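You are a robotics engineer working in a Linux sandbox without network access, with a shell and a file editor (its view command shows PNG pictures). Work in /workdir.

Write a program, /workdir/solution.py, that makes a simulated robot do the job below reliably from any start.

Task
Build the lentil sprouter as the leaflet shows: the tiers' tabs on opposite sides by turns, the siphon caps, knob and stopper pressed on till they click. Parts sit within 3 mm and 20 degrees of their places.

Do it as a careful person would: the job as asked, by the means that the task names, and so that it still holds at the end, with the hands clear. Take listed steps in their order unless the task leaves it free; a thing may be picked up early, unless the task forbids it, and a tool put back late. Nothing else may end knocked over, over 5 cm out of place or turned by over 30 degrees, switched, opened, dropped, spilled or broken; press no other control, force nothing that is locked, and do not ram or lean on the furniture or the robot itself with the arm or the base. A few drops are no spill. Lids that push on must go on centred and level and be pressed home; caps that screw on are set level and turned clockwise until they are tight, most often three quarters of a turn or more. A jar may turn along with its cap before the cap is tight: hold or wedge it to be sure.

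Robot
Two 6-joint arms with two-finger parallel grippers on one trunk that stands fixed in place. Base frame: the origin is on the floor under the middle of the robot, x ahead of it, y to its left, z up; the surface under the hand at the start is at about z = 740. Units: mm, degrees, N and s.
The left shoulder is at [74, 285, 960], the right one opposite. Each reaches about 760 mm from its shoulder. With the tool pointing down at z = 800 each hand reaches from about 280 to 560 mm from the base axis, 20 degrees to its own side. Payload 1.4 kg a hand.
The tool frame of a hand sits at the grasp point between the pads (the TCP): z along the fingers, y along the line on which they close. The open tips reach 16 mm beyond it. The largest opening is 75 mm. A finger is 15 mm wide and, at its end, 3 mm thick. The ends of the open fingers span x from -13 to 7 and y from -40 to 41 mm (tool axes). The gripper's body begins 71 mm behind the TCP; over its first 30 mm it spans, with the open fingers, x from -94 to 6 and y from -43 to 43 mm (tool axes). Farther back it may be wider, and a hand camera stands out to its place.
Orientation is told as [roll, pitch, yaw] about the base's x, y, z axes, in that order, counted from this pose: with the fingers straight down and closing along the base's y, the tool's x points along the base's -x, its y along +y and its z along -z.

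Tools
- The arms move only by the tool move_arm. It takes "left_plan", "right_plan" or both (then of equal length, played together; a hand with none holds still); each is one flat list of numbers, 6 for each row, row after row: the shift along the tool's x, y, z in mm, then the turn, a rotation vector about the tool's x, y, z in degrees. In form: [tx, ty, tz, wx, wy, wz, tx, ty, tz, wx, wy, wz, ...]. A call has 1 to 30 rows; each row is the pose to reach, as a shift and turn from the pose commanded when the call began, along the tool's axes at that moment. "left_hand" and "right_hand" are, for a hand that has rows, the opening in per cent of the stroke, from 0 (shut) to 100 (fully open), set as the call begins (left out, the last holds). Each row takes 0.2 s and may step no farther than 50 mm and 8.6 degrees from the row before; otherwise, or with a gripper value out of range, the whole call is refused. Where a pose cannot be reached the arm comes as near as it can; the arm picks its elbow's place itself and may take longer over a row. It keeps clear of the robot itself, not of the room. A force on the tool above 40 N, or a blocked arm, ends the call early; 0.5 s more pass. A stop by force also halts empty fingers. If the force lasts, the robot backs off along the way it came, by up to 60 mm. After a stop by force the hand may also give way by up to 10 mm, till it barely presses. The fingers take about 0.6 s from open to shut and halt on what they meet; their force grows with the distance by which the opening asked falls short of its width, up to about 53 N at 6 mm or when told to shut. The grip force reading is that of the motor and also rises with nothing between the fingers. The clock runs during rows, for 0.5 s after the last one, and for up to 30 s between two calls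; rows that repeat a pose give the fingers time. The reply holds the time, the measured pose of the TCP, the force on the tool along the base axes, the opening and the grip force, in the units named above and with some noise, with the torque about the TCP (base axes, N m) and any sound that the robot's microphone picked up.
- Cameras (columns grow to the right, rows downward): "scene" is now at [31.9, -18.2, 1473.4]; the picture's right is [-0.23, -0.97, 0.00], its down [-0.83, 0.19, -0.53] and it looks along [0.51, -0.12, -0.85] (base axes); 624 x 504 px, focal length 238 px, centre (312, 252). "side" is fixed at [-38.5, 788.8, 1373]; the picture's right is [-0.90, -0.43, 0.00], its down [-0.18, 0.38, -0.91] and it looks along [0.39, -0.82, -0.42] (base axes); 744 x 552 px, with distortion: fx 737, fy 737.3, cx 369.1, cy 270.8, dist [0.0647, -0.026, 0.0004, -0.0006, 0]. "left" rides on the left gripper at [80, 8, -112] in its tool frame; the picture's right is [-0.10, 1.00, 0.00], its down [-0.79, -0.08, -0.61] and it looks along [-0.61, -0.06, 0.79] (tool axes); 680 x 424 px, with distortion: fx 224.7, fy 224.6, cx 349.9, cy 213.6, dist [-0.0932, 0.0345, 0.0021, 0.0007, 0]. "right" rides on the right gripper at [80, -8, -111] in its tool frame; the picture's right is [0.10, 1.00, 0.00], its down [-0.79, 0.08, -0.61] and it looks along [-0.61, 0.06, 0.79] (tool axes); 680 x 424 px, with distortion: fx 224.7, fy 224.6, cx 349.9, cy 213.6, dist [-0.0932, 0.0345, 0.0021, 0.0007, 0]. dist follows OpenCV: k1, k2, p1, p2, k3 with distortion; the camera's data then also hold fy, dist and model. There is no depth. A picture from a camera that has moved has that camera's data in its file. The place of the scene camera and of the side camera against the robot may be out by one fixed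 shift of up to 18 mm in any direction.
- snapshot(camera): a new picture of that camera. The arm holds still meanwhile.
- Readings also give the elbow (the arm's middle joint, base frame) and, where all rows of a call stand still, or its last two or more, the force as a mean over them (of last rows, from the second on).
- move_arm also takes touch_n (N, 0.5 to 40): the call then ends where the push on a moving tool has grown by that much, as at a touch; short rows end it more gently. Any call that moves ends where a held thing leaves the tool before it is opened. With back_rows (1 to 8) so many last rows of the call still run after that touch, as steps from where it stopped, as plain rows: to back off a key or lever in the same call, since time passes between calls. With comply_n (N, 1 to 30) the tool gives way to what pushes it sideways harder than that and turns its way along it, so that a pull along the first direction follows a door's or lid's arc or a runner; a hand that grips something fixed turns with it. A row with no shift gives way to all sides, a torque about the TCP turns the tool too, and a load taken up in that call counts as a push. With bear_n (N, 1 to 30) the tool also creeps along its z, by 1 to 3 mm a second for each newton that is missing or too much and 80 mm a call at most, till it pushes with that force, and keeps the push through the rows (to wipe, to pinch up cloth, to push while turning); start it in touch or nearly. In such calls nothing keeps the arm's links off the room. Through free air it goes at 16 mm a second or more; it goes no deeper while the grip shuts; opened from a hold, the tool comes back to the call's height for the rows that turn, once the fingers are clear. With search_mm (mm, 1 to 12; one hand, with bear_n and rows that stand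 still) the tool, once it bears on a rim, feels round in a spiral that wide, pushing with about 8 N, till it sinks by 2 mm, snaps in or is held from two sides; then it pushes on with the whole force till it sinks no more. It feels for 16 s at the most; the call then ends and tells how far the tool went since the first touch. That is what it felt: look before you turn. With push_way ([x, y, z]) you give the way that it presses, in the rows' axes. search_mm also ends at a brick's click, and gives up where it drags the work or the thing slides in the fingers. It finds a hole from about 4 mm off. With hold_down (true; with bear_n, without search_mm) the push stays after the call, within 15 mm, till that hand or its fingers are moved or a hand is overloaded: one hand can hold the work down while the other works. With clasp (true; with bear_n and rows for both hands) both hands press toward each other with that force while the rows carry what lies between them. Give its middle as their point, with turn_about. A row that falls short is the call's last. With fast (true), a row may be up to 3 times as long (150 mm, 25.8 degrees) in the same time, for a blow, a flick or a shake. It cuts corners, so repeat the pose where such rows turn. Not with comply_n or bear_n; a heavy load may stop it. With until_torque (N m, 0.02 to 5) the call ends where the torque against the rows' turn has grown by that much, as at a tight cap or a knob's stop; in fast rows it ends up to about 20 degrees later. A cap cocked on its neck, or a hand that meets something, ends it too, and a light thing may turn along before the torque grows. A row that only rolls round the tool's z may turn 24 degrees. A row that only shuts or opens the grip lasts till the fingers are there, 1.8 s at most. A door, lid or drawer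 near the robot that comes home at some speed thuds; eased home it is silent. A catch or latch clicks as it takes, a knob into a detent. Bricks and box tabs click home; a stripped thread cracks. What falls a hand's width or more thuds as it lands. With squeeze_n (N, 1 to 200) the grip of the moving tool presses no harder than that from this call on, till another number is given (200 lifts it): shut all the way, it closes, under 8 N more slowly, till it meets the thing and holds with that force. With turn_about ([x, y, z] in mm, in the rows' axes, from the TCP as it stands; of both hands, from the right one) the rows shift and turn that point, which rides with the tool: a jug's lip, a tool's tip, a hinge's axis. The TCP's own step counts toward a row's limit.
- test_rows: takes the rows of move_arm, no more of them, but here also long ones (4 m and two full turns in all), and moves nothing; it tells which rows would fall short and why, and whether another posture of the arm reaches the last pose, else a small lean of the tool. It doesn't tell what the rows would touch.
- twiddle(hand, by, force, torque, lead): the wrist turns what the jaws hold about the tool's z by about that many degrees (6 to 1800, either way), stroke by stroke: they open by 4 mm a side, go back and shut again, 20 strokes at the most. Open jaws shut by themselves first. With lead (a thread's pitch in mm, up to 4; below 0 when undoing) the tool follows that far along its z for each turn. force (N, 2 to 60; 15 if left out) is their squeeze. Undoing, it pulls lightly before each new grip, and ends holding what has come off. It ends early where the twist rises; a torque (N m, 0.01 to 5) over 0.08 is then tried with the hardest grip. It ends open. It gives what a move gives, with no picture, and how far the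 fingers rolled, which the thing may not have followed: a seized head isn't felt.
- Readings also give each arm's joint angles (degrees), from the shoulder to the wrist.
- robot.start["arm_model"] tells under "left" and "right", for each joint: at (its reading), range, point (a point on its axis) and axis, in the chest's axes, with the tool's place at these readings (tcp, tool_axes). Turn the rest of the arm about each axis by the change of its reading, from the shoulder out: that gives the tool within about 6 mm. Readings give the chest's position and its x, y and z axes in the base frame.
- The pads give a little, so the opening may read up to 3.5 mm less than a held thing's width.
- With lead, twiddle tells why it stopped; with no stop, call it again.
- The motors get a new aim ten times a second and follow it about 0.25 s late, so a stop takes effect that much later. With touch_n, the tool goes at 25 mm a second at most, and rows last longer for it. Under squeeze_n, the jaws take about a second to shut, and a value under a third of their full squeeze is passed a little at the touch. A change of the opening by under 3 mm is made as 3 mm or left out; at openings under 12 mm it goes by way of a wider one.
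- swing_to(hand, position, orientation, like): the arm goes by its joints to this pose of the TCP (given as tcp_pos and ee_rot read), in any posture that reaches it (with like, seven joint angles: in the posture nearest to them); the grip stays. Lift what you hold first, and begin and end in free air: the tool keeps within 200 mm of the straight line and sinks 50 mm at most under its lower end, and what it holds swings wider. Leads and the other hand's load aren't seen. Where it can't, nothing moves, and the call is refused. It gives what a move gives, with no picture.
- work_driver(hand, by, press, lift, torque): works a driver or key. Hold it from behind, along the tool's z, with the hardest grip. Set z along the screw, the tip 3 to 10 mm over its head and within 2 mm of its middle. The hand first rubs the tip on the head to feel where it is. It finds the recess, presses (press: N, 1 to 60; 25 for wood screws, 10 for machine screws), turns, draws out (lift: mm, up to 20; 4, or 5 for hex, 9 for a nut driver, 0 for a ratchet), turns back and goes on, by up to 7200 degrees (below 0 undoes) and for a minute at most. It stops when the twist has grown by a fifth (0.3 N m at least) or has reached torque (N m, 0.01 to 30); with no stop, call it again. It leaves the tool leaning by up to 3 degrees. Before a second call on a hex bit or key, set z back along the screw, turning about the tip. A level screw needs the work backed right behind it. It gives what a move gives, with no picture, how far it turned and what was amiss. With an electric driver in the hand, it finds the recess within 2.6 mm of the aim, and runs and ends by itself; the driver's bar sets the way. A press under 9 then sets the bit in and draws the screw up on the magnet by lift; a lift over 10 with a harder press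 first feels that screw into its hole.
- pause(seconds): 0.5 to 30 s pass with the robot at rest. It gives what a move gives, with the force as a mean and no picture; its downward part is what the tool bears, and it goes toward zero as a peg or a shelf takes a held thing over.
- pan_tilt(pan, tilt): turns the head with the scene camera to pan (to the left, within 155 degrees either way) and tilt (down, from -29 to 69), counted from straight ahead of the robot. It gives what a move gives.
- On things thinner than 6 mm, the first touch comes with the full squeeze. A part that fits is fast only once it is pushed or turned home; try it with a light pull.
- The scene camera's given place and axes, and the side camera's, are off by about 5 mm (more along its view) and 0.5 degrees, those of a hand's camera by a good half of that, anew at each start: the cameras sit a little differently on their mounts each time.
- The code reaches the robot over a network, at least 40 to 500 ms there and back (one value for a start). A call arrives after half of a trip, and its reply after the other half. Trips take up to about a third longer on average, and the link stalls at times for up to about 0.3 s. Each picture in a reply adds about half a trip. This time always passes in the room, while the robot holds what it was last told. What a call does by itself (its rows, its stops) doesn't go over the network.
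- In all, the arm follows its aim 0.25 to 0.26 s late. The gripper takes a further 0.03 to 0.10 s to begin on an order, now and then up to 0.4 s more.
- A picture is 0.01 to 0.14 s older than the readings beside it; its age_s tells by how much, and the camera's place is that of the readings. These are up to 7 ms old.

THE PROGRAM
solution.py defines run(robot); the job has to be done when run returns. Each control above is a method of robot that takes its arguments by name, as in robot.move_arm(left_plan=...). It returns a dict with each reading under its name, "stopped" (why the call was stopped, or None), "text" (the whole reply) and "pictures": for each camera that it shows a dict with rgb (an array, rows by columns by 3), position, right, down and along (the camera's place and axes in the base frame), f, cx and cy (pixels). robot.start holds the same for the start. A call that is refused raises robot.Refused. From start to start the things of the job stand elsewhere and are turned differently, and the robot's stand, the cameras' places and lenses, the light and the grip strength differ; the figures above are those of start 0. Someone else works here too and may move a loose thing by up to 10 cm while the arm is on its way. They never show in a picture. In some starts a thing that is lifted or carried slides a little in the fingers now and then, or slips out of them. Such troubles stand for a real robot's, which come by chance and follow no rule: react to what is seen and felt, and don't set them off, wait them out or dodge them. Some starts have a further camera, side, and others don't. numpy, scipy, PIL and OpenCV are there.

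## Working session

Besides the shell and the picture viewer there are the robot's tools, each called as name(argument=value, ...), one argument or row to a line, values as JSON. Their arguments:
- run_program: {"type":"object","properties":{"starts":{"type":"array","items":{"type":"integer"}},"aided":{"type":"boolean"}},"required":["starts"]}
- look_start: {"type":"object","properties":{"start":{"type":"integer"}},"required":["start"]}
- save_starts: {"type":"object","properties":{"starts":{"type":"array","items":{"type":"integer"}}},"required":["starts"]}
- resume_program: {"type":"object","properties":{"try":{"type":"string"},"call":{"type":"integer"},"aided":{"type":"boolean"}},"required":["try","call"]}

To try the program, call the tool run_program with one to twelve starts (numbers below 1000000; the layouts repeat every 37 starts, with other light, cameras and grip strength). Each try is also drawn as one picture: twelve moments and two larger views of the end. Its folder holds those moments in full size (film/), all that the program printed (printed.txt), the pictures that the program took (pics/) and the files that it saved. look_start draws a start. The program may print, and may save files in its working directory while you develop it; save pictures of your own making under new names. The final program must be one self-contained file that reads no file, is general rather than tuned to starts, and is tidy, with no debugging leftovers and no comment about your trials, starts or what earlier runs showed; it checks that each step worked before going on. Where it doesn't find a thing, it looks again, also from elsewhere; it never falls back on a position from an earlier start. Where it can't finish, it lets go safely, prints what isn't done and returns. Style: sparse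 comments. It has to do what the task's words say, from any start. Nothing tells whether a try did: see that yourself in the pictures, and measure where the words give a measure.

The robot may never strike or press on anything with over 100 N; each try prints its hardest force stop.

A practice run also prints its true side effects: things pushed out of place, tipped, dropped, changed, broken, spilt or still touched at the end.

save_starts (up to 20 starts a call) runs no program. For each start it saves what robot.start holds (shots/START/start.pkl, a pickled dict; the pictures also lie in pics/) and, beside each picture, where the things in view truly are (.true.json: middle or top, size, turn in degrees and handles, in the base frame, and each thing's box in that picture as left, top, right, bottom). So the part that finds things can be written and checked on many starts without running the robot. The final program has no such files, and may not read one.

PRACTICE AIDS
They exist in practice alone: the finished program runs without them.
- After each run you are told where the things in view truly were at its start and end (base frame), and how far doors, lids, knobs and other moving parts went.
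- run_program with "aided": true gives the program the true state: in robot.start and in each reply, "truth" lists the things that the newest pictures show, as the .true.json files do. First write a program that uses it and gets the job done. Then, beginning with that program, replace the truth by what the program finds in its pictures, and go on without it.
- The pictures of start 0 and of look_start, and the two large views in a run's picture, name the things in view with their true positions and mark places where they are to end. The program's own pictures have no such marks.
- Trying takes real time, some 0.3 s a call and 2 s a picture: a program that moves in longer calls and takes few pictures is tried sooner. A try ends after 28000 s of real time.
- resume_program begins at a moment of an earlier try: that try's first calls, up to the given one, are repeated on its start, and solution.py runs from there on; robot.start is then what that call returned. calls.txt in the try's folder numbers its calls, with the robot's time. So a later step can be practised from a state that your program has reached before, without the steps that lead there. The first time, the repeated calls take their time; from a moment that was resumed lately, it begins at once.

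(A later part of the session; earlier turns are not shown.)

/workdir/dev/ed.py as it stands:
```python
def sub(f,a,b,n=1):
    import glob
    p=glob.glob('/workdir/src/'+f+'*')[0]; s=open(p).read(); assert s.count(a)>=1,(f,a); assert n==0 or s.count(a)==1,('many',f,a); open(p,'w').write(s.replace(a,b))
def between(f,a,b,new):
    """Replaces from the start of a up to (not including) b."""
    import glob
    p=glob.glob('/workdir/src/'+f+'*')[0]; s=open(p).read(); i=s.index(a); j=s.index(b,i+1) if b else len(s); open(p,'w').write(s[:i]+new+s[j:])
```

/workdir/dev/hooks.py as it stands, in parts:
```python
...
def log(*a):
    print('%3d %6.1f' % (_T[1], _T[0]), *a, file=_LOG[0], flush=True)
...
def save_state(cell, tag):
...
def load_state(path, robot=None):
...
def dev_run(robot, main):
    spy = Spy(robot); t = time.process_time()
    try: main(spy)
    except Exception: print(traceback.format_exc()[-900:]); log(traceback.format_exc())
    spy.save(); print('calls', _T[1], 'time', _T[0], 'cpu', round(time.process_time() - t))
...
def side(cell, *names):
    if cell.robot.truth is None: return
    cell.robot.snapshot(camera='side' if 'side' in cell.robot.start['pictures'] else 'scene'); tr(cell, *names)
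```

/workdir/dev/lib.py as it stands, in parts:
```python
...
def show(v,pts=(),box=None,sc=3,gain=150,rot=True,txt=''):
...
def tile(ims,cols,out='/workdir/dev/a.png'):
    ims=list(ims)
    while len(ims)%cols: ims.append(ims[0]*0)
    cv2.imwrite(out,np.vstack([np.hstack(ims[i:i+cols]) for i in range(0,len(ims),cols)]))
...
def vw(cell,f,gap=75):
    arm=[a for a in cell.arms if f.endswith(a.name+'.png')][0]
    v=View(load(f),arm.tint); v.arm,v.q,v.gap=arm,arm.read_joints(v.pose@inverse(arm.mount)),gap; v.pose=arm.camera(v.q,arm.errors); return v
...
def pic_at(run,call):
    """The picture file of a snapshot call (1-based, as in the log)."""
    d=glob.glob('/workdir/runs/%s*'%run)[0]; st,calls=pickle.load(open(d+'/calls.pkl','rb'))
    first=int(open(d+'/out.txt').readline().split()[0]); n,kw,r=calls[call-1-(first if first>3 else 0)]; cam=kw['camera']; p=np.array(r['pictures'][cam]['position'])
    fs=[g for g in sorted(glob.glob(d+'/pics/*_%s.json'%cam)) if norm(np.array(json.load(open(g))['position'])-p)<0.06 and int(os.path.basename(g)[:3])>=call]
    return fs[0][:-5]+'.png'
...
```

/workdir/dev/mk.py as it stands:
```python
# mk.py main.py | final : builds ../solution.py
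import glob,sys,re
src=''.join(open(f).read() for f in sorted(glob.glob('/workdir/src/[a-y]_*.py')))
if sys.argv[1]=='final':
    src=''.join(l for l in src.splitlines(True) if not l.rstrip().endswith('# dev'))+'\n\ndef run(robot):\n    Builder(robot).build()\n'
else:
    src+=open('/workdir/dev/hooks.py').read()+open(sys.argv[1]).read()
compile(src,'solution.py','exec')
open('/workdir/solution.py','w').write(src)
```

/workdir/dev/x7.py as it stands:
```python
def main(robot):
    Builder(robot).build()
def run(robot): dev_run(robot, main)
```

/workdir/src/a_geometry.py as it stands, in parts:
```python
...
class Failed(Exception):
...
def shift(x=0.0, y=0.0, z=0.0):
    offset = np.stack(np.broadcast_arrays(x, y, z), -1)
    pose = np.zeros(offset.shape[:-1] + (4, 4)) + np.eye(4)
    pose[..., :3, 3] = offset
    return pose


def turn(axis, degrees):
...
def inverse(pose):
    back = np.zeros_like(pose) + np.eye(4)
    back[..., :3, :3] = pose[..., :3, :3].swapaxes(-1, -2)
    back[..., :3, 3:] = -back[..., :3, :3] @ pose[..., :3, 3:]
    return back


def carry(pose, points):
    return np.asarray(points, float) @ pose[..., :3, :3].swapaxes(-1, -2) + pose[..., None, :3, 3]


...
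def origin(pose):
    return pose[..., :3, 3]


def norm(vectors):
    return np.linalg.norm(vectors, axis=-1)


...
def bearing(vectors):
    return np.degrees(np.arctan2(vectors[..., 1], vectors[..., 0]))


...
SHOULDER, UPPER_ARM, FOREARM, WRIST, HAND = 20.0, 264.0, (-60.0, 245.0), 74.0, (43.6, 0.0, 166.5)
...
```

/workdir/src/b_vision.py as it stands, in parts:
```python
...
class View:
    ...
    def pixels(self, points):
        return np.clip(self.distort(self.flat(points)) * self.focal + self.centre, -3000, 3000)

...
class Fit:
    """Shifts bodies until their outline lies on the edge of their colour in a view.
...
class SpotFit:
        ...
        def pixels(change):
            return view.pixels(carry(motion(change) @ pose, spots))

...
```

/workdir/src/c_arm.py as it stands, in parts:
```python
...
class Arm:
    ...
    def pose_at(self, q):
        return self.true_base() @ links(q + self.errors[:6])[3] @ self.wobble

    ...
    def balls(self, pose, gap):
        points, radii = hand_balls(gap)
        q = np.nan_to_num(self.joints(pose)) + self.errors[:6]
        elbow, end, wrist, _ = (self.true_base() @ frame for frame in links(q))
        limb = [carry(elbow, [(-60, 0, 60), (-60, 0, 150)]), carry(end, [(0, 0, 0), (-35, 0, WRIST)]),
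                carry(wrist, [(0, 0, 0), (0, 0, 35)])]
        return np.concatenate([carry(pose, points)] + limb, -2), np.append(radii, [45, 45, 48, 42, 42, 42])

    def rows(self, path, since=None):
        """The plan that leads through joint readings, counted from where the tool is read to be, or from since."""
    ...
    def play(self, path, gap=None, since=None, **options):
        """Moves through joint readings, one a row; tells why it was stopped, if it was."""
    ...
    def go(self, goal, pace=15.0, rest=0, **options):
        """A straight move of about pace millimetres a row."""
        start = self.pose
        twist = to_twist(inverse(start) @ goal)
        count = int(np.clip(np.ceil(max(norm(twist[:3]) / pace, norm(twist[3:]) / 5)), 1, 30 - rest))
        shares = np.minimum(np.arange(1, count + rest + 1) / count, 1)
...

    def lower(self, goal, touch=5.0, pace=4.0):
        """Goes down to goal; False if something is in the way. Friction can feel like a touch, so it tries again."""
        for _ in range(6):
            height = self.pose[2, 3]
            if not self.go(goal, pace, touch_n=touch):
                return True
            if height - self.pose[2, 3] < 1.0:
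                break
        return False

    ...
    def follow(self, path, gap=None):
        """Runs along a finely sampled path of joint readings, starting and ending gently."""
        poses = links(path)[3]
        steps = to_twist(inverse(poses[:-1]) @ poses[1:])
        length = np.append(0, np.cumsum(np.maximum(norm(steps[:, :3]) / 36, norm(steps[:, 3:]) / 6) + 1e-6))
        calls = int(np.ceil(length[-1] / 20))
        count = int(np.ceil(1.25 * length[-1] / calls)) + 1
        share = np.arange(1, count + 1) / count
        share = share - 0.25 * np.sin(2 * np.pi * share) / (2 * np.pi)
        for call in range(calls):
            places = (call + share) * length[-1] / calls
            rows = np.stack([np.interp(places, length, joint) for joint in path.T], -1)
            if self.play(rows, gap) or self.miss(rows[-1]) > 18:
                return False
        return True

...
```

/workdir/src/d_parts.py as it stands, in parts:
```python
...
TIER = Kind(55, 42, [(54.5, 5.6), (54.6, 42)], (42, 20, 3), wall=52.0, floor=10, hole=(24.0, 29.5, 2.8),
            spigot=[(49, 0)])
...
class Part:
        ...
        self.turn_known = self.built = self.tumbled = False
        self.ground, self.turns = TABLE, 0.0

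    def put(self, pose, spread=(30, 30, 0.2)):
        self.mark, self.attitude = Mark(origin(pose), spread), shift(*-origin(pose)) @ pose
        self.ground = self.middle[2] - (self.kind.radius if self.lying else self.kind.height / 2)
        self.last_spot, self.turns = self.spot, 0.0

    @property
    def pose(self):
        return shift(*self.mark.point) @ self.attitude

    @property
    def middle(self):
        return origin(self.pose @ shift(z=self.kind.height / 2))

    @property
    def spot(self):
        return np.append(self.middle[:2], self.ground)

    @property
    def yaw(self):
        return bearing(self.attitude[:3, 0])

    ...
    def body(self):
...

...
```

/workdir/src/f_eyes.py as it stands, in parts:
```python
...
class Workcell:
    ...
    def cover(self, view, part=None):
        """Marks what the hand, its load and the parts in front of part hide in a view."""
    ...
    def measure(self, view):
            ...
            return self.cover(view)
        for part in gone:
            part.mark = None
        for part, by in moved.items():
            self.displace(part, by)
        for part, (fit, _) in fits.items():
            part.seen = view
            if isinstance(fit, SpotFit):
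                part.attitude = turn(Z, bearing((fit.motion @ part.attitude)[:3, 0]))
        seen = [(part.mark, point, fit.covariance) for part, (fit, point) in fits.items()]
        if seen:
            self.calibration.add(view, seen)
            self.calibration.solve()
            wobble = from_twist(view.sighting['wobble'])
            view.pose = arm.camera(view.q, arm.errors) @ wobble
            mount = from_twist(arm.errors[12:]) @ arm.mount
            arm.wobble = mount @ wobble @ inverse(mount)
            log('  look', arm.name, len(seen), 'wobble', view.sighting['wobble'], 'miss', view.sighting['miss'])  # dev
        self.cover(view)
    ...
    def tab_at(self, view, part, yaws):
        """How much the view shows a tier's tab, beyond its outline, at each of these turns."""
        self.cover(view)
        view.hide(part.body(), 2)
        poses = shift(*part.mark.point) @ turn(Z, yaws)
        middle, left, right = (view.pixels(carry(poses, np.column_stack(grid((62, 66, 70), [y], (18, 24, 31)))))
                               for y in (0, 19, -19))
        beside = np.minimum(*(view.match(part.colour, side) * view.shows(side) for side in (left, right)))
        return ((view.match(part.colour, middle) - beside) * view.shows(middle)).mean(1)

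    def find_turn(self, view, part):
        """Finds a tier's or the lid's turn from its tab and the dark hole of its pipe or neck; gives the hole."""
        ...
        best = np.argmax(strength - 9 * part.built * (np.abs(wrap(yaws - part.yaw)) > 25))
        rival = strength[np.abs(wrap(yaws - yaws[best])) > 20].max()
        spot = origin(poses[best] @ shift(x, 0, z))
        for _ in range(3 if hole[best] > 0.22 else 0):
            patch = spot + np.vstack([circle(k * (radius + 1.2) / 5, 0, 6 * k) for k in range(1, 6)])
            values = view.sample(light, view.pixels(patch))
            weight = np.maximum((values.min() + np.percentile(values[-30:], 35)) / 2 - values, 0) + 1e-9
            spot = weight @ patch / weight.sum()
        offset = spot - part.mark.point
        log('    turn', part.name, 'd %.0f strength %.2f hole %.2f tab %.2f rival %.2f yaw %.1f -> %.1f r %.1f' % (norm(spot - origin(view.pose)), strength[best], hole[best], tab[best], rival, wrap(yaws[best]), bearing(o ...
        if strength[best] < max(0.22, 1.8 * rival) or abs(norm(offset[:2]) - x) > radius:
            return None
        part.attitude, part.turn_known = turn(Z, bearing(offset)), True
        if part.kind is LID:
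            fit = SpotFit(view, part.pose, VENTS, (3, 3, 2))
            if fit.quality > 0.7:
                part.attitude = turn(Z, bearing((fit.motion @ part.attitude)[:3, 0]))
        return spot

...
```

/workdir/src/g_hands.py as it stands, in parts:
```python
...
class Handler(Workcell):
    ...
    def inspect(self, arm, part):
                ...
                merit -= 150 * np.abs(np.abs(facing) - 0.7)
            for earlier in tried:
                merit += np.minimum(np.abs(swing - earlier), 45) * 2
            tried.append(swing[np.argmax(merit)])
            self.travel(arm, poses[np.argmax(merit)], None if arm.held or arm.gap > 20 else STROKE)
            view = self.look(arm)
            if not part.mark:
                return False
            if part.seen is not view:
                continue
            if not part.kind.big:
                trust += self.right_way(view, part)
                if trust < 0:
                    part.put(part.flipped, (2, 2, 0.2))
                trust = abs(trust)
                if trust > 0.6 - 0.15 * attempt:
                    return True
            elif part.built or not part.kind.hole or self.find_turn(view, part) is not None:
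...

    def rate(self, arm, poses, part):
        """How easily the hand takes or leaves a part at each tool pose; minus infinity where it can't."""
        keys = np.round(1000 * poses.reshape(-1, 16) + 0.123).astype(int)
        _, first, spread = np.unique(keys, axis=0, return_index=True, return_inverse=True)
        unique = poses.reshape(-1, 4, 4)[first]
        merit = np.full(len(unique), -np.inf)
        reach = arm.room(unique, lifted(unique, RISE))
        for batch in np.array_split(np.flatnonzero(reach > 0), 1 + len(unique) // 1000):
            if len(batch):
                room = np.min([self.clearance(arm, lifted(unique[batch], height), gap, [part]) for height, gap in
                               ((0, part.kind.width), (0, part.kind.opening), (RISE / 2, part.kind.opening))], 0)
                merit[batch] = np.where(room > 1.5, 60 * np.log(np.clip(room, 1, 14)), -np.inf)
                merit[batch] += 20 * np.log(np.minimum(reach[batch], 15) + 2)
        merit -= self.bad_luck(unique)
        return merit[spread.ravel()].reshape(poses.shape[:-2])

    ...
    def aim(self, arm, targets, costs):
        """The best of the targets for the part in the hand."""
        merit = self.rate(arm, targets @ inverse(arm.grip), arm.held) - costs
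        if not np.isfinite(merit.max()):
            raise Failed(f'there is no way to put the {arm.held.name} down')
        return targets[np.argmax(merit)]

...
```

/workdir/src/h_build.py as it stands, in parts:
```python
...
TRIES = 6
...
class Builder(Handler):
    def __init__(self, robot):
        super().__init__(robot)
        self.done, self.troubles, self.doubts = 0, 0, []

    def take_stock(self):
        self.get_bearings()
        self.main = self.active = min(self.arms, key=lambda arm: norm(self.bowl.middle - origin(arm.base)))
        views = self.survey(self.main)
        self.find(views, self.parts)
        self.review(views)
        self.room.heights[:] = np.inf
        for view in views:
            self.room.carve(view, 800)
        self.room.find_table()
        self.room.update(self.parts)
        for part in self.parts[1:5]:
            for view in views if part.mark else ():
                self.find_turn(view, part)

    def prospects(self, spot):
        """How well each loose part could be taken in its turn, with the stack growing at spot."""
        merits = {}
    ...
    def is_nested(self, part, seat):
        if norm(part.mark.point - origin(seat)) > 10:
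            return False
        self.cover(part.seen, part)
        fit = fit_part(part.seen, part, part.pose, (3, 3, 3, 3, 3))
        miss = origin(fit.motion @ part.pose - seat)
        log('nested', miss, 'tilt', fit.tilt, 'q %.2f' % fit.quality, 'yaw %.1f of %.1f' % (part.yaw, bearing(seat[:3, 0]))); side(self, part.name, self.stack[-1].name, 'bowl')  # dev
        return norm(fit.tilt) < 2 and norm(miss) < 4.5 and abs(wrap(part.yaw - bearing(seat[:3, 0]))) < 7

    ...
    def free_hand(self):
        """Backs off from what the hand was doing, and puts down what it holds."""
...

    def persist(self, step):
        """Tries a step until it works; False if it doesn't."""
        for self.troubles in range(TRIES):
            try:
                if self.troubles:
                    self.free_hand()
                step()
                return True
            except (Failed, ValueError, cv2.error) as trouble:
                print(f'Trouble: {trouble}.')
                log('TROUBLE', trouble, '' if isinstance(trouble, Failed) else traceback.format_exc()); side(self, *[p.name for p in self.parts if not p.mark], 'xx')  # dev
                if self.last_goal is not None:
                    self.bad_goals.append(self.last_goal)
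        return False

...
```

```bash
cd /workdir/dev; cat hooks.py | head -80; cat v.sh; cat res.py; cat lib.py | head -60; ls ../runs | tail -8; grep -n "TROUBLE\|choose\|grip \|DONE" ../runs/029_start7/out.txt | tail -22 | cut -c1-260
```

```text
# dev hooks
import pickle, sys, time, traceback
np.set_printoptions(precision=2, suppress=True, linewidth=220)
_LOG = [None]; _T = [0.0, 0]
def log(*a):
    print('%3d %6.1f' % (_T[1], _T[0]), *a, file=_LOG[0], flush=True)
class Spy:
    def __init__(s, robot):
        s.r = robot; s.start = robot.start; s.Refused = robot.Refused; s.calls = []; s.truth = robot.start.get('truth')
        _LOG[0] = open('out.txt', 'w')
    def __getattr__(s, name):
        def call(**kw):
            r = getattr(s.r, name)(**kw); _T[1] += 1; _T[0] = r.get('time_s', _T[0])
            if r.get('truth') is not None: s.truth = r['truth']
            s.calls.append((name, kw, {k: (v if k != 'pictures' else {c: {a: b for a, b in p.items() if a != 'rgb'} for c, p in v.items()}) for k, v in r.items()}))
            return r
        return call
    def save(s):
        pickle.dump(({k: v for k, v in s.start.items() if k != 'pictures'}, s.calls), open('calls.pkl', 'wb'))
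def save_state(cell, tag):
    robot = cell.robot; cell.robot = None; seen = [p.seen for p in cell.parts]; field = cell.room.field; cell.room.field = None
    for a in cell.arms: a.robot = None
    for p in cell.parts: p.seen = None
    class P(pickle.Pickler):
        def persistent_id(s, o): return o.__name__ if isinstance(o, type) and o.__name__ in globals() and globals()[o.__name__] is o and o.__module__ == Part.__module__ else next((k for k in ('BOWL','TIER','LID','CAP','KNOB','STOPPER') if globals()[k] is o), None)
    with open('state_%03d_%s.pkl' % (_T[1], tag), 'wb') as f: P(f).dump(cell)
    cell.robot = robot; cell.room.field = field
    for a in cell.arms: a.robot = robot
    for p, s in zip(cell.parts, seen): p.seen = s
def load_state(path, robot=None):
    class U(pickle.Unpickler):
        def persistent_load(s, k): return globals()[k]
    cell = U(open(path, 'rb')).load(); cell.robot = robot; cell.room.build(cell.room.heights)
    for p in cell.parts: p.__dict__.setdefault("tumbled", False); p.__dict__.setdefault("turns", 0.0)
    cell.troubles = 0
    _T[1] = int(path.split('state_')[1][:3])
    for a in cell.arms:
        a.robot = robot; a.clicked = False
        if robot and a.name + '_tcp_pos' in robot.start: a.note(robot.start)
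    return cell
def dev_run(robot, main):
    spy = Spy(robot); t = time.process_time()
    try: main(spy)
    except Exception: print(traceback.format_exc()[-900:]); log(traceback.format_exc())
    spy.save(); print('calls', _T[1], 'time', _T[0], 'cpu', round(time.process_time() - t))
def tr(cell, *names):
    for t in cell.robot.truth or []:
        if any(all(w in t['name'] for w in n.split()) for n in names) and not ('lid' in names and 'knob' in t['name'] and 'knob' not in names): log('TRUTH', t['name'], np.array(t['centre']) - ('tier' in t['name']) * 10 * heading(t['yaw']), 'yaw', t['yaw'], 'tilt', t['tilt'], t['foot_top_z'])
def side(cell, *names):
    if cell.robot.truth is None: return
    cell.robot.snapshot(camera='side' if 'side' in cell.robot.start['pictures'] else 'scene'); tr(cell, *names)
#!/bin/bash
# v.sh RUN FROM TO [extra grep -v pattern]
awk -v a=$2 -v b=$3 '$1>=a && $1<=b && $1 ~ /^[0-9]+$/' ../runs/$1/out.txt | grep -v -E " sight | look |TRUTH sprouter c${4:+|$4}" | sed -E 's/ err \[[^]]*\]//; s/None None \[\]//; s/the force on the tool changed.*/touch/; s/  +/ /g; s/\[ /[/g' | cut -c1-${W:-170}
# res.py RUNPREFIX : verdicts from the last truth in the logs (aided) and the troubles
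exec(open('/workdir/dev/lib.py').read())
for d in sorted(glob.glob('/workdir/runs/%s*'%sys.argv[1])):
    L=open(d+'/out.txt').read().split('\n')
    pokes=''; 
    for l in L:
        w=l.split()
        if len(w)>2 and w[2]=='poke': pokes+='p'
        if len(w)>2 and w[2]=='pushed': pokes+='!' if w[3]=='True' else '?'
        if len(w)>2 and w[2]=='DONE': pokes+=' '
        if len(w)>2 and w[2]=='grip': pokes+='g'
        if len(w)>2 and w[2]=='TROUBLE': pokes+='T'
    print('==',os.path.basename(d),pokes.strip())
    for l in L:
        w=l.split()
        if len(w)>2 and (w[2] in ('TROUBLE','MOVED','STOPPED','NOT','TEST') or (w[2]=='HEARD' and w[3]!='snap') or l.split()[2:4]==['pressed','top']): print('  ',' '.join(w[:1]+w[2:])[:150])
        if len(w)>2 and w[2]=='held':
            v=np.array(l[l.index('[')+1:l.index(']')].split(),float); q=float(w[w.index('q')+1])
            if norm(v)>3.5 or q<0.6: print('  ',' '.join(w[:1]+w[2:]))
import glob,os,pickle,sys
for f in sorted(glob.glob('/workdir/src/[a-y]_*.py')): exec(compile(open(f).read(),f,'exec'))
np.set_printoptions(precision=2,suppress=True,linewidth=200)
import json
def load(f):
    p=json.load(open(f[:-4]+'.json')); p['rgb']=cv2.imread(f)[:,:,::-1].copy(); return p
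def show(v,pts=(),box=None,sc=3,gain=150,rot=True,txt=''):
    im=np.clip(v.rgb[:,:,::-1]*gain,0,255).astype('uint8'); im=cv2.resize(im,None,fx=sc,fy=sc,interpolation=cv2.INTER_CUBIC)
    for k,c in enumerate(pts):
        c=np.asarray(c)
        if len(c)==0: continue
        if c.shape[-1]==3: c=v.pixels(c)
        for p in (c+0.5)*sc: cv2.circle(im,(int(p[0]),int(p[1])),1,[(255,255,0),(255,0,255),(0,255,255),(255,255,255)][k%4],-1 if sc>2 else 1)
    if box is not None:
        u,w,h=box; im=cv2.getRectSubPix(im,(int(w*sc),int(h*sc)),(float(np.clip(u[0],0,680)*sc),float(np.clip(u[1],0,424)*sc)))
    im=im[::-1,::-1].copy() if rot else im
    cv2.putText(im,txt,(3,14),0,.5,(255,255,255)); return im
def tile(ims,cols,out='/workdir/dev/a.png'):
    ims=list(ims)
    while len(ims)%cols: ims.append(ims[0]*0)
    cv2.imwrite(out,np.vstack([np.hstack(ims[i:i+cols]) for i in range(0,len(ims),cols)]))
def log(*a): print(*a)
def true_feet(things):
    out={}
    for t in things:
        n=t['name']; c=np.array(t['centre'],float); c[2]=t['foot_top_z'][0]
        k=[k for k in ('green','yellow','orange spr','bowl','sprouter lid','siphon','knob','stopper') if k in n]
        if not k: continue
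        k={'orange spr':'orange','sprouter lid':'lid','siphon':'cap'}.get(k[-1],k[-1])
        if 'tier' in n: c-=10*heading(t['yaw'])
        out.setdefault(k,[]).append((c,t['yaw'],t['tilt']))
    return out
_log=log
exec(open('/workdir/dev/hooks.py').read()); log=_log
def quiet():
    global log; log=lambda *a:None
def vw(cell,f,gap=75):
    arm=[a for a in cell.arms if f.endswith(a.name+'.png')][0]
    v=View(load(f),arm.tint); v.arm,v.q,v.gap=arm,arm.read_joints(v.pose@inverse(arm.mount)),gap; v.pose=arm.camera(v.q,arm.errors); return v
def state_view(path):
    """The state and the hand picture taken last before it."""
    c=load_state(glob.glob('/workdir/runs/'+path+'*')[0]); arm=c.main; d=os.path.dirname(glob.glob('/workdir/runs/'+path+'*')[0])
    best=min(sorted(glob.glob(d+'/pics/*_%s.json'%arm.name)),key=lambda g:norm(np.array(json.load(open(g))['position'])-origin(arm.read@arm.mount)))
    v=vw(c,best[:-5]+'.png',arm.gap); v.pose=arm.pose@from_twist(arm.errors[12:])@arm.mount; v.file=best
    return c,arm,v
def pic_at(run,call):
    """The picture file of a snapshot call (1-based, as in the log)."""
    d=glob.glob('/workdir/runs/%s*'%run)[0]; st,calls=pickle.load(open(d+'/calls.pkl','rb'))
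    first=int(open(d+'/out.txt').readline().split()[0]); n,kw,r=calls[call-1-(first if first>3 else 0)]; cam=kw['camera']; p=np.array(r['pictures'][cam]['position'])
    fs=[g for g in sorted(glob.glob(d+'/pics/*_%s.json'%cam)) if norm(np.array(json.load(open(g))['position'])-p)<0.06 and int(os.path.basename(g)[:3])>=call]
    return fs[0][:-5]+'.png'
def crops(run,calls,box=(330,215,200,150),sc=3,cols=2):
    ims=[]
    for k in calls:
        f=pic_at(run,k); im=cv2.getRectSubPix(cv2.imread(f),box[2:],box[:2])[::-1,::-1]; im=cv2.resize(im,None,fx=sc,fy=sc,interpolation=cv2.INTER_CUBIC)
        cv2.putText(im,'%d %s'%(k,os.path.basename(f)),(3,14),0,.5,(255,255,255)); ims.append(im)
    tile(ims,cols)
028_start4
028_start6
028_start7
028_start8
029_start4
029_start6
029_start7
029_start8
540:206  323.0 DONE pressing a cap into the yellow tier
550:209  327.0 choose left orange tier 336 merit 252 of 467, cost 0 lean 20 [  0.86  25.81 121.44  29.88  71.9  -77.39] [-7.05 48.61 54.74 58.92 95.88 10.39]
563:218  340.1 grip orange tier [-0.45 -0.16 -0.11  0.21  0.23 -0.23]
595:235  364.4 DONE stacking the orange tier
603:238  368.9 choose left siphon cap 173 merit 242 of 369, cost -0 lean 25 [-33.41  50.09  82.16  47.03  67.25 -86.07] [-12.39  49.4   54.79  57.95 107.29  35.02]
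621:246  381.7 grip siphon cap [-0.58 -0.74  0.04 -0.15 -0.09 -0.07]
659:267  413.4 DONE pressing a cap into the orange tier
665:270  417.6 choose left lid 9 merit 224 of 439, cost 0 lean 50 [-37.82  74.58  45.2   11.76  90.24  -3.76] [ -4.45  26.24  95.42  20.91 125.58  32.61]
675:278  425.8 grip lid [-1.17  0.22 -1.07  0.23  0.35 -0.07]
701:293  445.3 DONE putting the lid on
709:296  449.3 choose left knob 278 merit 242 of 420, cost -0 lean 25 [-41.67  39.28 101.23  42.44  67.46 -95.22] [-14.47  39.62  63.29  54.6   86.35 -13.68]
725:305  462.0 grip knob [-0.06 -0.04 -0.33  0.03  0.07  0.14]
761:326  490.0 DONE pressing the knob on
767:329  493.9 choose left stopper 151 merit 237 of 349, cost -0 lean 30 [-37.17  66.15  50.11  64.49  62.3  -90.17] [-12.46  44.69  55.05  55.26 105.69  23.64]
780:337  505.5 grip stopper [-0.23 -0.29  1.55 -0.26  0.17 -0.  ]
782:338  507.5 TROUBLE there is no way to put the stopper down 
802:354  536.1 choose left stopper 277 merit 237 of 349, cost -0 lean 30 [-44.75  28.63 121.25  23.67  63.53 -75.89] [-15.51  41.74  60.67  49.62  89.71  -5.66]
814:363  548.3 grip stopper [ 0.2   0.15  1.11  0.24 -0.14  0.19]
816:364  550.0 TROUBLE there is no way to put the stopper down 
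836:380  578.9 choose left stopper 277 merit 237 of 349, cost -0 lean 30 [-28.02  35.28 109.68  42.89 121.37 100.55] [-15.52  41.72  60.64  49.65  89.69  -5.68]
849:389  591.8 grip stopper [ 0.32  0.3  -0.68  0.51  0.11  0.2 ]
893:415  625.7 DONE pressing the stopper on
```

```bash
cd /workdir/dev; grep -h -o "\[['\"][^]]*\]" ../runs/0[12]*/out.txt | sed -E 's/[0-9]+(\.[0-9]+)?/N/g' | sort | uniq -c | sort -rn | head -20 | cut -c1-260; grep -c leant ../runs/0*/out.txt | grep -v ":0"; grep -n leant ../runs/029_start8/out.txt | cut -c1-330 | head -5
```

```text
    697 ["right joints allow a turn about the tool's z of: [N, -N]
    250 ["left joints allow a turn about the tool's z of: [N, -N]
    134 ["stopped in row N (right hand): the force on the tool changed by as much as was asked; the commanded pose now lies on the row's line, as far along as the tool got"]
      8 ["right joints allow a turn about the tool's z of: [N, N]
      5 ['right hand out of reach, approached as far as the arm can: row N (row N: joint N at its end (N is at the shoulder); short by N mm and N degrees)']
      5 ["left joints allow a turn about the tool's z of: [N, N]
      3 ['the right forearm leant on something, up to N N']
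      2 ['stopped', 'text', 'time_s', 'left_tcp_pos', 'left_ee_rot', 'left_contact_force', 'left_wrist_torque', 'left_finger_gap', 'left_gripper_force', 'left_joint angles', 'left_elbow', 'right_tcp_pos', 'right_ee_rot', 'right_contact_force', 'right_wrist_tor
      2 ['siphon cap']
      1 ['the right tool went since the first touch: [-N, N, -N]
../runs/029_start8/out.txt:3
769:302  439.4   play right 4 {'touch_n': 5.0} -> [ 422.85 -301.94  758.15] err [-6.86  0.21 -1.66 -0.23 -1.37  0.2 ] F [ 0.4 -0.4  0.7] gap 32.3 None None ['the right forearm leant on something, up to 5 N']
770:303  440.9   play right 2 {'touch_n': 5.0} -> [ 421.16 -303.76  756.56] err [-5.65 -1.6   0.33  0.03 -1.47  0.4 ] F [-0.6 -0.2  1.2] gap 32.3 stopped in row 2 (right hand): the force on the tool changed by as much as was asked; the commanded pose now lies on the row's line, as far along as the tool got None ['the right forea
775:306  443.8   play right 4 {'right_hand': 0.0} -> [ 421.14 -303.23  757.45] err [-0.92  0.24  0.51  0.02 -0.4  -0.09] F [ 0.5 -1.3 -0.2] gap 17.0 None None ['the right forearm leant on something, up to 5 N']
```

```bash
cd /workdir/dev; grep -n "sight orange\|TROUBLE\|TRUTH.*orange\|DONE" ../runs/029_start8/out.txt | awk '$2>=295' | cut -c1-170 | sed -n 1,200p | awk -F: '$1>755' | head -30; ls ../runs/029_start8/*.pkl
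```

```text
823:336  495.3     sight orange tier  d 163 shown 0.85
826:339  498.7     sight orange tier  d 200 shown 0.82
829:342  502.1     sight orange tier  d 203 shown 0.80
832:345  507.5     sight orange tier  d 201 shown 0.78
835:348  513.5     sight orange tier  d 203 shown 0.82
836:348  513.5 TROUBLE the orange tier is not in sight 
843:351  518.1 TROUBLE the siphon cap slipped out of the fingers 
851:357  525.3     sight orange tier  d 213 shown 0.85
854:360  529.2     sight orange tier  d 211 shown 0.90
863:369  542.2     sight orange tier  d 367 shown 0.55
871:372  545.2     sight orange tier  d 315 shown 0.42
875:375  549.7     sight orange tier  d 275 shown 0.78
926:401  586.9     sight orange tier  d 169 shown 0.82
929:404  589.7     sight orange tier  d 200 shown 0.80
932:407  593.1     sight orange tier  d 201 shown 0.78
935:410  598.5     sight orange tier  d 232 shown 0.78
938:413  604.6     sight orange tier  d 204 shown 0.90
939:413  604.6 TROUBLE the orange tier is not in sight 
983:441  642.8     sight orange tier  d 172 shown 0.82
986:444  645.4     sight orange tier  d 199 shown 0.82
989:447  648.9     sight orange tier  d 232 shown 0.82
992:450  654.3     sight orange tier  d 233 shown 0.80
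995:453  657.6     sight orange tier  d 203 shown 0.75
996:453  657.6 TROUBLE the orange tier is not in sight 
1036:480  690.1     sight orange tier  d 162 shown 0.82
1039:483  692.6     sight orange tier  d 201 shown 0.75
1042:486  696.6     sight orange tier  d 201 shown 0.80
1045:489  702.0     sight orange tier  d 232 shown 0.85
1051:493  710.1     sight orange tier  d 232 shown 0.78
1052:493  710.1 TROUBLE the orange tier is not in sight 
../runs/029_start8/calls.pkl
../runs/029_start8/state_023_done1.pkl
../runs/029_start8/state_026_done2.pkl
../runs/029_start8/state_041_over_green.pkl
../runs/029_start8/state_052_done3.pkl
../runs/029_start8/state_091_over_cap.pkl
../runs/029_start8/state_109_done4.pkl
../runs/029_start8/state_126_over_yellow.pkl
../runs/029_start8/state_140_done5.pkl
../runs/029_start8/state_179_over_cap.pkl
../runs/029_start8/state_193_done6.pkl
../runs/029_start8/state_219_over_orange.pkl
../runs/029_start8/state_243_over_orange.pkl
../runs/029_start8/state_255_done7.pkl
```

```bash
cd /workdir/dev; cat > e14.py <<'E'
exec(open('lib.py').read())
c=load_state('../runs/029_start8/state_255_done7.pkl'); p=c.tiers[2]; ims=[]
print(p.pose[:3,3],p.yaw)
import subprocess; print(subprocess.run("grep 'TRUTH.*orange' ../runs/029_start8/out.txt | tail -2",shell=True,capture_output=True,text=True).stdout)
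for k in (339,342,345,348,357,404,410,413):
    v=vw(c,pic_at('029_start8',k),17); c.cover(v,p)
    out=[]
    for sp,re in (((5,5,3),(6,4,2.5,2.5)),((6,6,4,6,6),(14,10,6,4,2.5,2.5)),((8,8,6,10,10),(20,14,10,6,4,2.5,2.5))):
        f=Fit(v,[carry(p.pose,TIER.nested_body)],'orange',sp,re,160); out.append('q %.2f %s %s'%(f.quality,f.shift,f.tilt))
    print(k,*out,sep=' | ')
    px,n,miss,ok=f.debug
    ims.append(show(v,[px[ok],px[~ok]],(v.pixels(p.middle),230,200),2,txt=str(k)))
tile(ims,4)
E
python e14.py
```

```text
[ 575.76 -208.02  856.48] -87.02938868940952
231  336.9 TRUTH orange sprouting tier [ 569.85 -210.43  877.  ] yaw -59.0 tilt 0 [856.0, 898.0]
255  363.5 TRUTH orange sprouting tier [ 571.48 -210.01  877.  ] yaw -87.0 tilt 0 [856.0, 898.0]

339 | q 0.27 [-3.33  5.36  5.97] [] | q 0.52 [-3.42  4.34  7.17] [7.85 4.31] | q 0.52 [-3.43  4.31  7.23] [7.87 4.38]
342 | q 0.51 [-0.85  6.6   3.25] [] | q 0.90 [-1.13  7.25  2.69] [8.08 0.94] | q 0.90 [-1.12  7.25  2.68] [8.11 0.93]
345 | q 0.45 [-1.17  3.1   1.67] [] | q 0.74 [-1.08  4.22  1.84] [10.43 -0.71] | q 0.75 [-1.07  4.22  1.81] [10.6  -0.75]
348 | q 0.33 [-0.74  6.46 -0.14] [] | q 0.83 [-0.95  6.91  1.89] [7.8  0.36] | q 0.83 [-0.97  6.91  1.9 ] [7.83 0.37]
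357 | q 0.33 [-2.25  6.81  2.95] [] | q 0.84 [-1.09  6.75  1.84] [7.88 0.3 ] | q 0.84 [-1.09  6.74  1.87] [7.91 0.36]
404 | q 0.32 [-3.71  5.5   5.9 ] [] | q 0.58 [-3.89  4.32  8.29] [7.71 5.07] | q 0.61 [-3.91  4.28  8.47] [7.63 5.35]
410 | q 0.34 [0.79 5.08 0.35] [] | q 0.86 [-0.38  6.69  1.19] [ 8.   -0.87] | q 0.86 [-0.41  6.7   1.28] [ 7.98 -0.96]
413 | q 0.42 [-0.68  1.08  4.91] [] | q 0.74 [-0.79  4.38  1.75] [ 9.94 -0.48] | q 0.76 [-0.79  4.43  1.69] [10.11 -0.54]
```

View /workdir/dev/a.png

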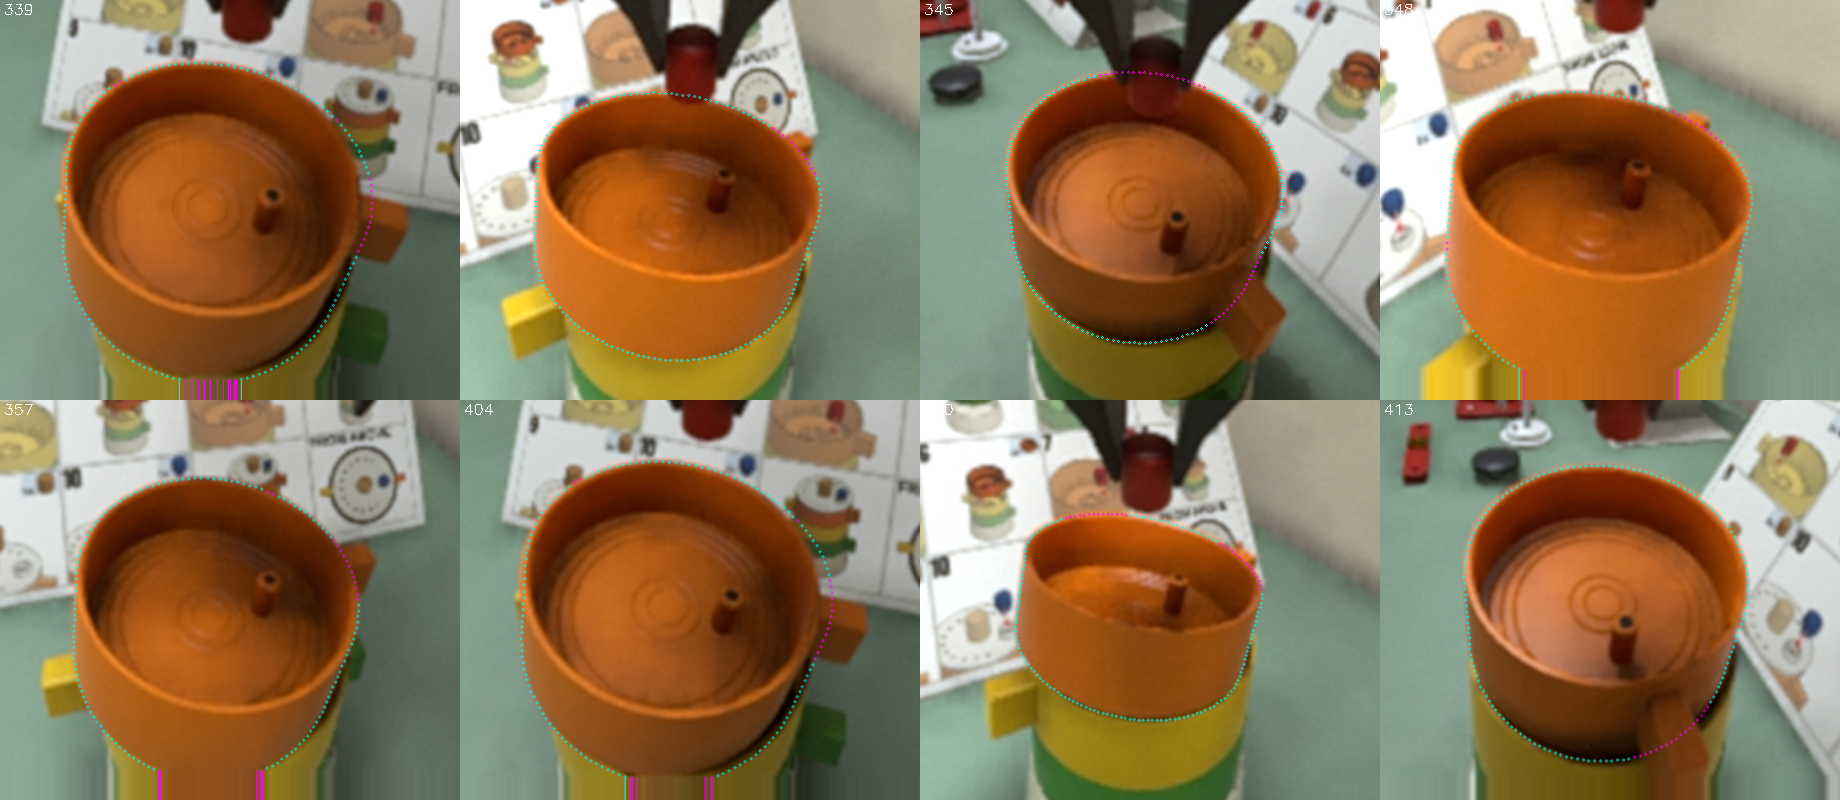

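```bash
cd /workdir/dev; cat > p1.py <<'E'
from ed import *
sub('c',"""carry(end, [(0, 0, 0), (-35, 0, WRIST)]),
                carry(wrist, [(0, 0, 0), (0, 0, 35)])]
        return np.concatenate([carry(pose, points)] + limb, -2), np.append(radii, [45, 45, 48, 42, 42, 42])""",
"""carry(wrist, [(0, 0, 0), (0, 0, 35)]),
                carry(end, [(0, 0, 0), (-35, 0, WRIST), (-72, 0, WRIST)])]
        return np.concatenate([carry(pose, points)] + limb, -2), np.append(radii, [45, 45, 42, 42, 48, 42, 36])""")
sub('c',"""    @property
    def pose(self):
        return self.pose_at(self.q)
""","""    @property
    def pose(self):
        return self.pose_at(self.q)

    @property
    def leaning(self):
        return 'leant on' in self.reply['text']
""")
sub('c',"""            if not self.go(goal, pace, touch_n=touch):
                return True
            if height""","""            touched = self.go(goal, pace, touch_n=touch)
            if self.leaning:
                raise Failed('the arm touches something')
            if not touched:
                return True
            if height""")
sub('c',"if self.play(rows, gap) or self.miss(rows[-1]) > 18:","if self.play(rows, gap) or self.leaning or self.miss(rows[-1]) > 18:")
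sub('d',"""    @property
    def upright(self):""","""    def turned(self, yaw):
        return self.attitude @ turn(Z, yaw - self.yaw)

    @property
    def upright(self):""")
sub('f',"part.attitude = turn(Z, bearing((fit.motion @ part.attitude)[:3, 0]))\n        seen","part.attitude = part.turned(bearing((fit.motion @ part.attitude)[:3, 0]))\n        seen")
sub('f',"        poses = shift(*part.mark.point) @ turn(Z, yaws)\n        middle","        poses = shift(*part.mark.point) @ part.turned(yaws)\n        middle")
sub('f',"        poses = shift(*part.mark.point) @ turn(Z, yaws)\n        tab","        poses = shift(*part.mark.point) @ part.turned(yaws)\n        tab")
sub('f',"        offset = spot - part.mark.point\n","        offset = spot - origin(part.pose @ shift(z=z))\n")
sub('f',"part.attitude, part.turn_known = turn(Z, bearing(offset)), True","part.attitude, part.turn_known = part.turned(bearing(offset)), True")
sub('f',"                part.attitude = turn(Z, bearing((fit.motion @ part.attitude)[:3, 0]))\n        return spot\n","""                part.attitude = part.turned(bearing((fit.motion @ part.attitude)[:3, 0]))
        return spot

    def find_tilt(self, view, part):
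        \"\"\"Whether a tier or the lid is seen to rest askew; if it was on the stack, it no longer counts as built in.\"\"\"
        self.cover(view, part)
        fit = Fit(view, [part.body()], part.colour, (8, 8, 6, 10, 10), (20, 14, 10, 6, 4, 2.5, 2.5), 160)
        log('    tilt', part.name, 'q %.2f shown %.2f' % (fit.quality, fit.shown), fit.shift, fit.tilt)  # dev
        if fit.quality < 0.72 or fit.shown < 0.5 or norm(fit.tilt) < 3:
            return False
        part.put(fit.motion @ part.pose, (3, 3, 3))
        part.seen = view
        if part.built:
            part.built = False
            self.stack.remove(part)
            raise Failed(f'the {part.name} sits askew')
        return True
""")
sub('g',"""            if part.seen is not view:
                continue""","""            if part.seen is not view and not (part.kind.hole and self.find_tilt(view, part)):
                continue""")
sub('g',"def rate(self, arm, poses, part):","def rate(self, arm, poses, part, least=1.5):")
sub('g',"merit[batch] = np.where(room > 1.5, 60 * np.log(np.clip(room, 1, 14)), -np.inf)","merit[batch] = np.where(room > least, 60 * np.log(np.clip(room, 1, 14)) + 30 * np.minimum(room - 1, 0), -np.inf)")
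sub('g',"self.rate(arm, targets @ inverse(arm.grip), arm.held) - costs","self.rate(arm, targets @ inverse(arm.grip), arm.held, least=-1.5) - costs")
sub('h',"        return norm(fit.tilt) < 2 and norm(miss) < 4.5 and","        level = (fit.motion @ part.pose)[2, 2] > np.cos(np.radians(2))\n        return level and norm(miss) < 4.5 and")
sub('h',"        self.done, self.troubles, self.doubts = 0, 0, []\n","        self.ready, self.troubles, self.doubts = False, 0, []\n")
sub('h',"""                self.find_turn(view, part)

    def prospects""","""                self.find_turn(view, part)
        self.ready = True

    def prospects""")
s=open('/workdir/src/h_build.py').read(); i=s.index('    def persist(self, step):')
s=s[:i]+'''    def attempt(self, step):
        """Tries a step, and counts how often in a row something has gone wrong."""
        try:
            if self.troubles:
                self.free_hand()
            step()
            self.troubles = 0
        except (Failed, ValueError, cv2.error) as trouble:
            print(f'Trouble: {trouble}.')
            log('TROUBLE', trouble, '' if isinstance(trouble, Failed) else traceback.format_exc()); side(self, *[p.name for p in self.parts if not p.mark], 'xx')  # dev
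            self.troubles += 1
            if self.last_goal is not None:
                self.bad_goals.append(self.last_goal)
        return not self.troubles

    def to_do(self):
        """The steps that are left, in the leaflet's order."""
        steps = [('finding the parts', self.take_stock, self.ready), ('placing the bowl', self.place_bowl, self.bowl.built)]
        for count, tier in enumerate(self.tiers):
            steps += [(f'stacking the {tier.name}', partial(self.stack_on, tier), tier.built),
                      (f'pressing a cap into the {tier.name}', self.add_cap, sum(cap.built for cap in self.caps) > count)]
        steps += [('putting the lid on', partial(self.stack_on, self.lid), self.lid.built)]
        steps += [(f'pressing the {part.name} on', partial(self.press_on, part), part.built)
                  for part in (self.knob, self.stopper)]
        return {name: step for name, step, done in steps if not done}

    def build(self):
        for _ in range(40):
            if not self.to_do() or self.troubles >= TRIES:
                break
            name = next(iter(self.to_do()))  # dev
            self.attempt(next(iter(self.to_do().values())))
            if not self.troubles: log('DONE', name); save_state(self, 'done%d' % (11 - len(self.to_do())))  # dev
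        if not any(self.attempt(self.withdraw) for _ in range(TRIES)):
            print('The hand could not be drawn back.')
        for doubt in self.doubts:
            print(f'Not sure: {doubt}.')
        print(f"Not done: {', '.join(self.to_do())}." if self.to_do() else 'The sprouter is built.')
'''
open('/workdir/src/h_build.py','w').write(s)
E
python p1.py && sed -i 's/    cell.troubles = 0/    cell.troubles = 0; cell.__dict__.setdefault("ready", True)/' hooks.py && python mk.py x7.py && cat x8.py 2>/dev/null | head; ls x*.py; for f in x*.py; do echo "# $f"; grep -l load_state $f; done | grep -v "#"; head -5 ../runs/029_start8/calls.txt | cut -c1-100
```

```text
def main(robot):
    c = load_state('/workdir/runs/016_start2/state_015_stock.pkl', robot)
    arm = c.arms[0]
    c.inspect(arm, c.bowl)
    log('bowl', c.bowl.middle, c.sites(c.bowl))
    sites = c.sites(c.bowl)
    targets = shift(sites[:, 0], sites[:, 1], TABLE)[:, None] @ turn(Z, np.array([-10, 0, 10.])) @ c.bowl.attitude
    costs = (-sites[:, 3:] / 2 + np.array([5, 0, 5])).ravel()
    targets = targets.reshape(-1, 4, 4)
    merit, hold = c.choose(arm, c.bowl, targets, costs)
x1.py
x10.py
x11.py
x2.py
x3.py
x4.py
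x5.py
x6.py
x7.py
x8.py
x9.py
x11.py
x2.py
x3.py
x4.py
x5.py
x6.py
x8.py
x9.py
1 0.6 s test_rows
2 2.0 s move_arm
3 2.2 s test_rows
4 7.2 s move_arm
5 7.3 s snapshot
```

```bash
cd /workdir/dev; cat > rs.sh <<'E'
#!/bin/bash
# rs.sh STATEFILE [extra python line] : builds a solution that resumes from a saved state
cat > x12.py <<EOF
def main(robot):
    c = load_state('$(readlink -f $1)', robot)
    $2
    c.build()
def run(robot): dev_run(robot, main)
EOF
python mk.py x12.py
E
chmod +x rs.sh; ./rs.sh ../runs/029_start8/state_255_done7.pkl; sed -n 349,353p ../runs/029_start8/calls.txt | cut -c1-100
```

```text
349 513.8 s snapshot
350 514.2 s test_rows
351 518.1 s move_arm
352 518.3 s snapshot
353 519.7 s move_arm
```

resume_program(
  try="029_start8",
  call=352,
  aided=true,
)

```text
start 8: the program ran to its end; ended at 904 s after 297 calls; force stops 0; side effects: none; picture: runs/030_start8/film.png
truly, at the start (base frame, mm): sprouter catch bowl middle [570.0, -209.0, 765.0], turned -118.0 degrees; green sprouting tier middle [546.0, -402.0, 761.0], turned -20.0 degrees; yellow sprouting tier middle [373.0, -39.0, 761.0], turned -136.0 degrees; orange sprouting tier middle [593.0, -6.0, 761.0], turned 48.0 degrees; sprouter lid middle [345.0, -451.0, 752.0], turned -25.0 degrees; siphon cap middle [404.0, -144.0, 749.0], turned -137.0 degrees; siphon cap middle [350.0, -221.0, 749.0], turned -144.0 degrees; siphon cap middle [443.0, -187.0, 749.0], turned 112.0 degrees; wooden lid knob middle [332.0, -139.0, 754.0], turned 114.0 degrees; filler stopper middle [341.0, -286.0, 752.0], turned 150.0 degrees; vent cap middle [343.0, 153.0, 748.0], turned -89.0 degrees; stuffer crosshead middle [437.0, 214.0, 751.0], turned -85.0 degrees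; hand wheel middle [533.0, 151.0, 752.0], turned -89.0 degrees; wing nut middle [346.0, 293.0, 750.0], turned -59.0 degrees; stuffer piston middle [576.0, 246.0, 822.0], turned -149.0 degrees; wing nut middle [345.0, 378.0, 750.0], turned -119.0 degrees
truly, at the end (base frame, mm): sprouter catch bowl middle [570.0, -209.0, 765.0], turned -118.0 degrees; green sprouting tier middle [570.0, -218.0, 805.0], turned -90.0 degrees; yellow sprouting tier middle [569.0, -199.0, 841.0], turned 91.0 degrees; orange sprouting tier middle [570.0, -220.0, 877.0], turned -87.0 degrees; sprouter lid middle [570.0, -210.0, 904.0], turned -87.0 degrees; siphon cap middle [568.0, -185.0, 841.0], turned 95.0 degrees; siphon cap middle [571.0, -234.0, 877.0], turned -125.0 degrees; wooden lid knob middle [570.0, -210.0, 916.0], turned -155.0 degrees; filler stopper middle [572.0, -245.0, 915.0], turned -119.0 degrees; wing nut middle [345.0, 378.0, 750.0], turned -119.0 degrees; stuffing nozzle middle [374.0, 478.0, 751.0], turned -89.0 degrees; wing nut middle [346.0, 293.0, 750.0], turned -59.0 degrees; piston seal middle [436.0, 604.0, 745.0], turned -89.0 degrees; vent cap middle [343.0, 153.0, 748.0], turned -89.0 degrees
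Trouble: the orange tier sits askew.
The sprouter is built.
calls 552 time 903.5 cpu 30
```

```bash
cd /workdir/dev; python mk.py x7.py
```

```text
(no output)
```

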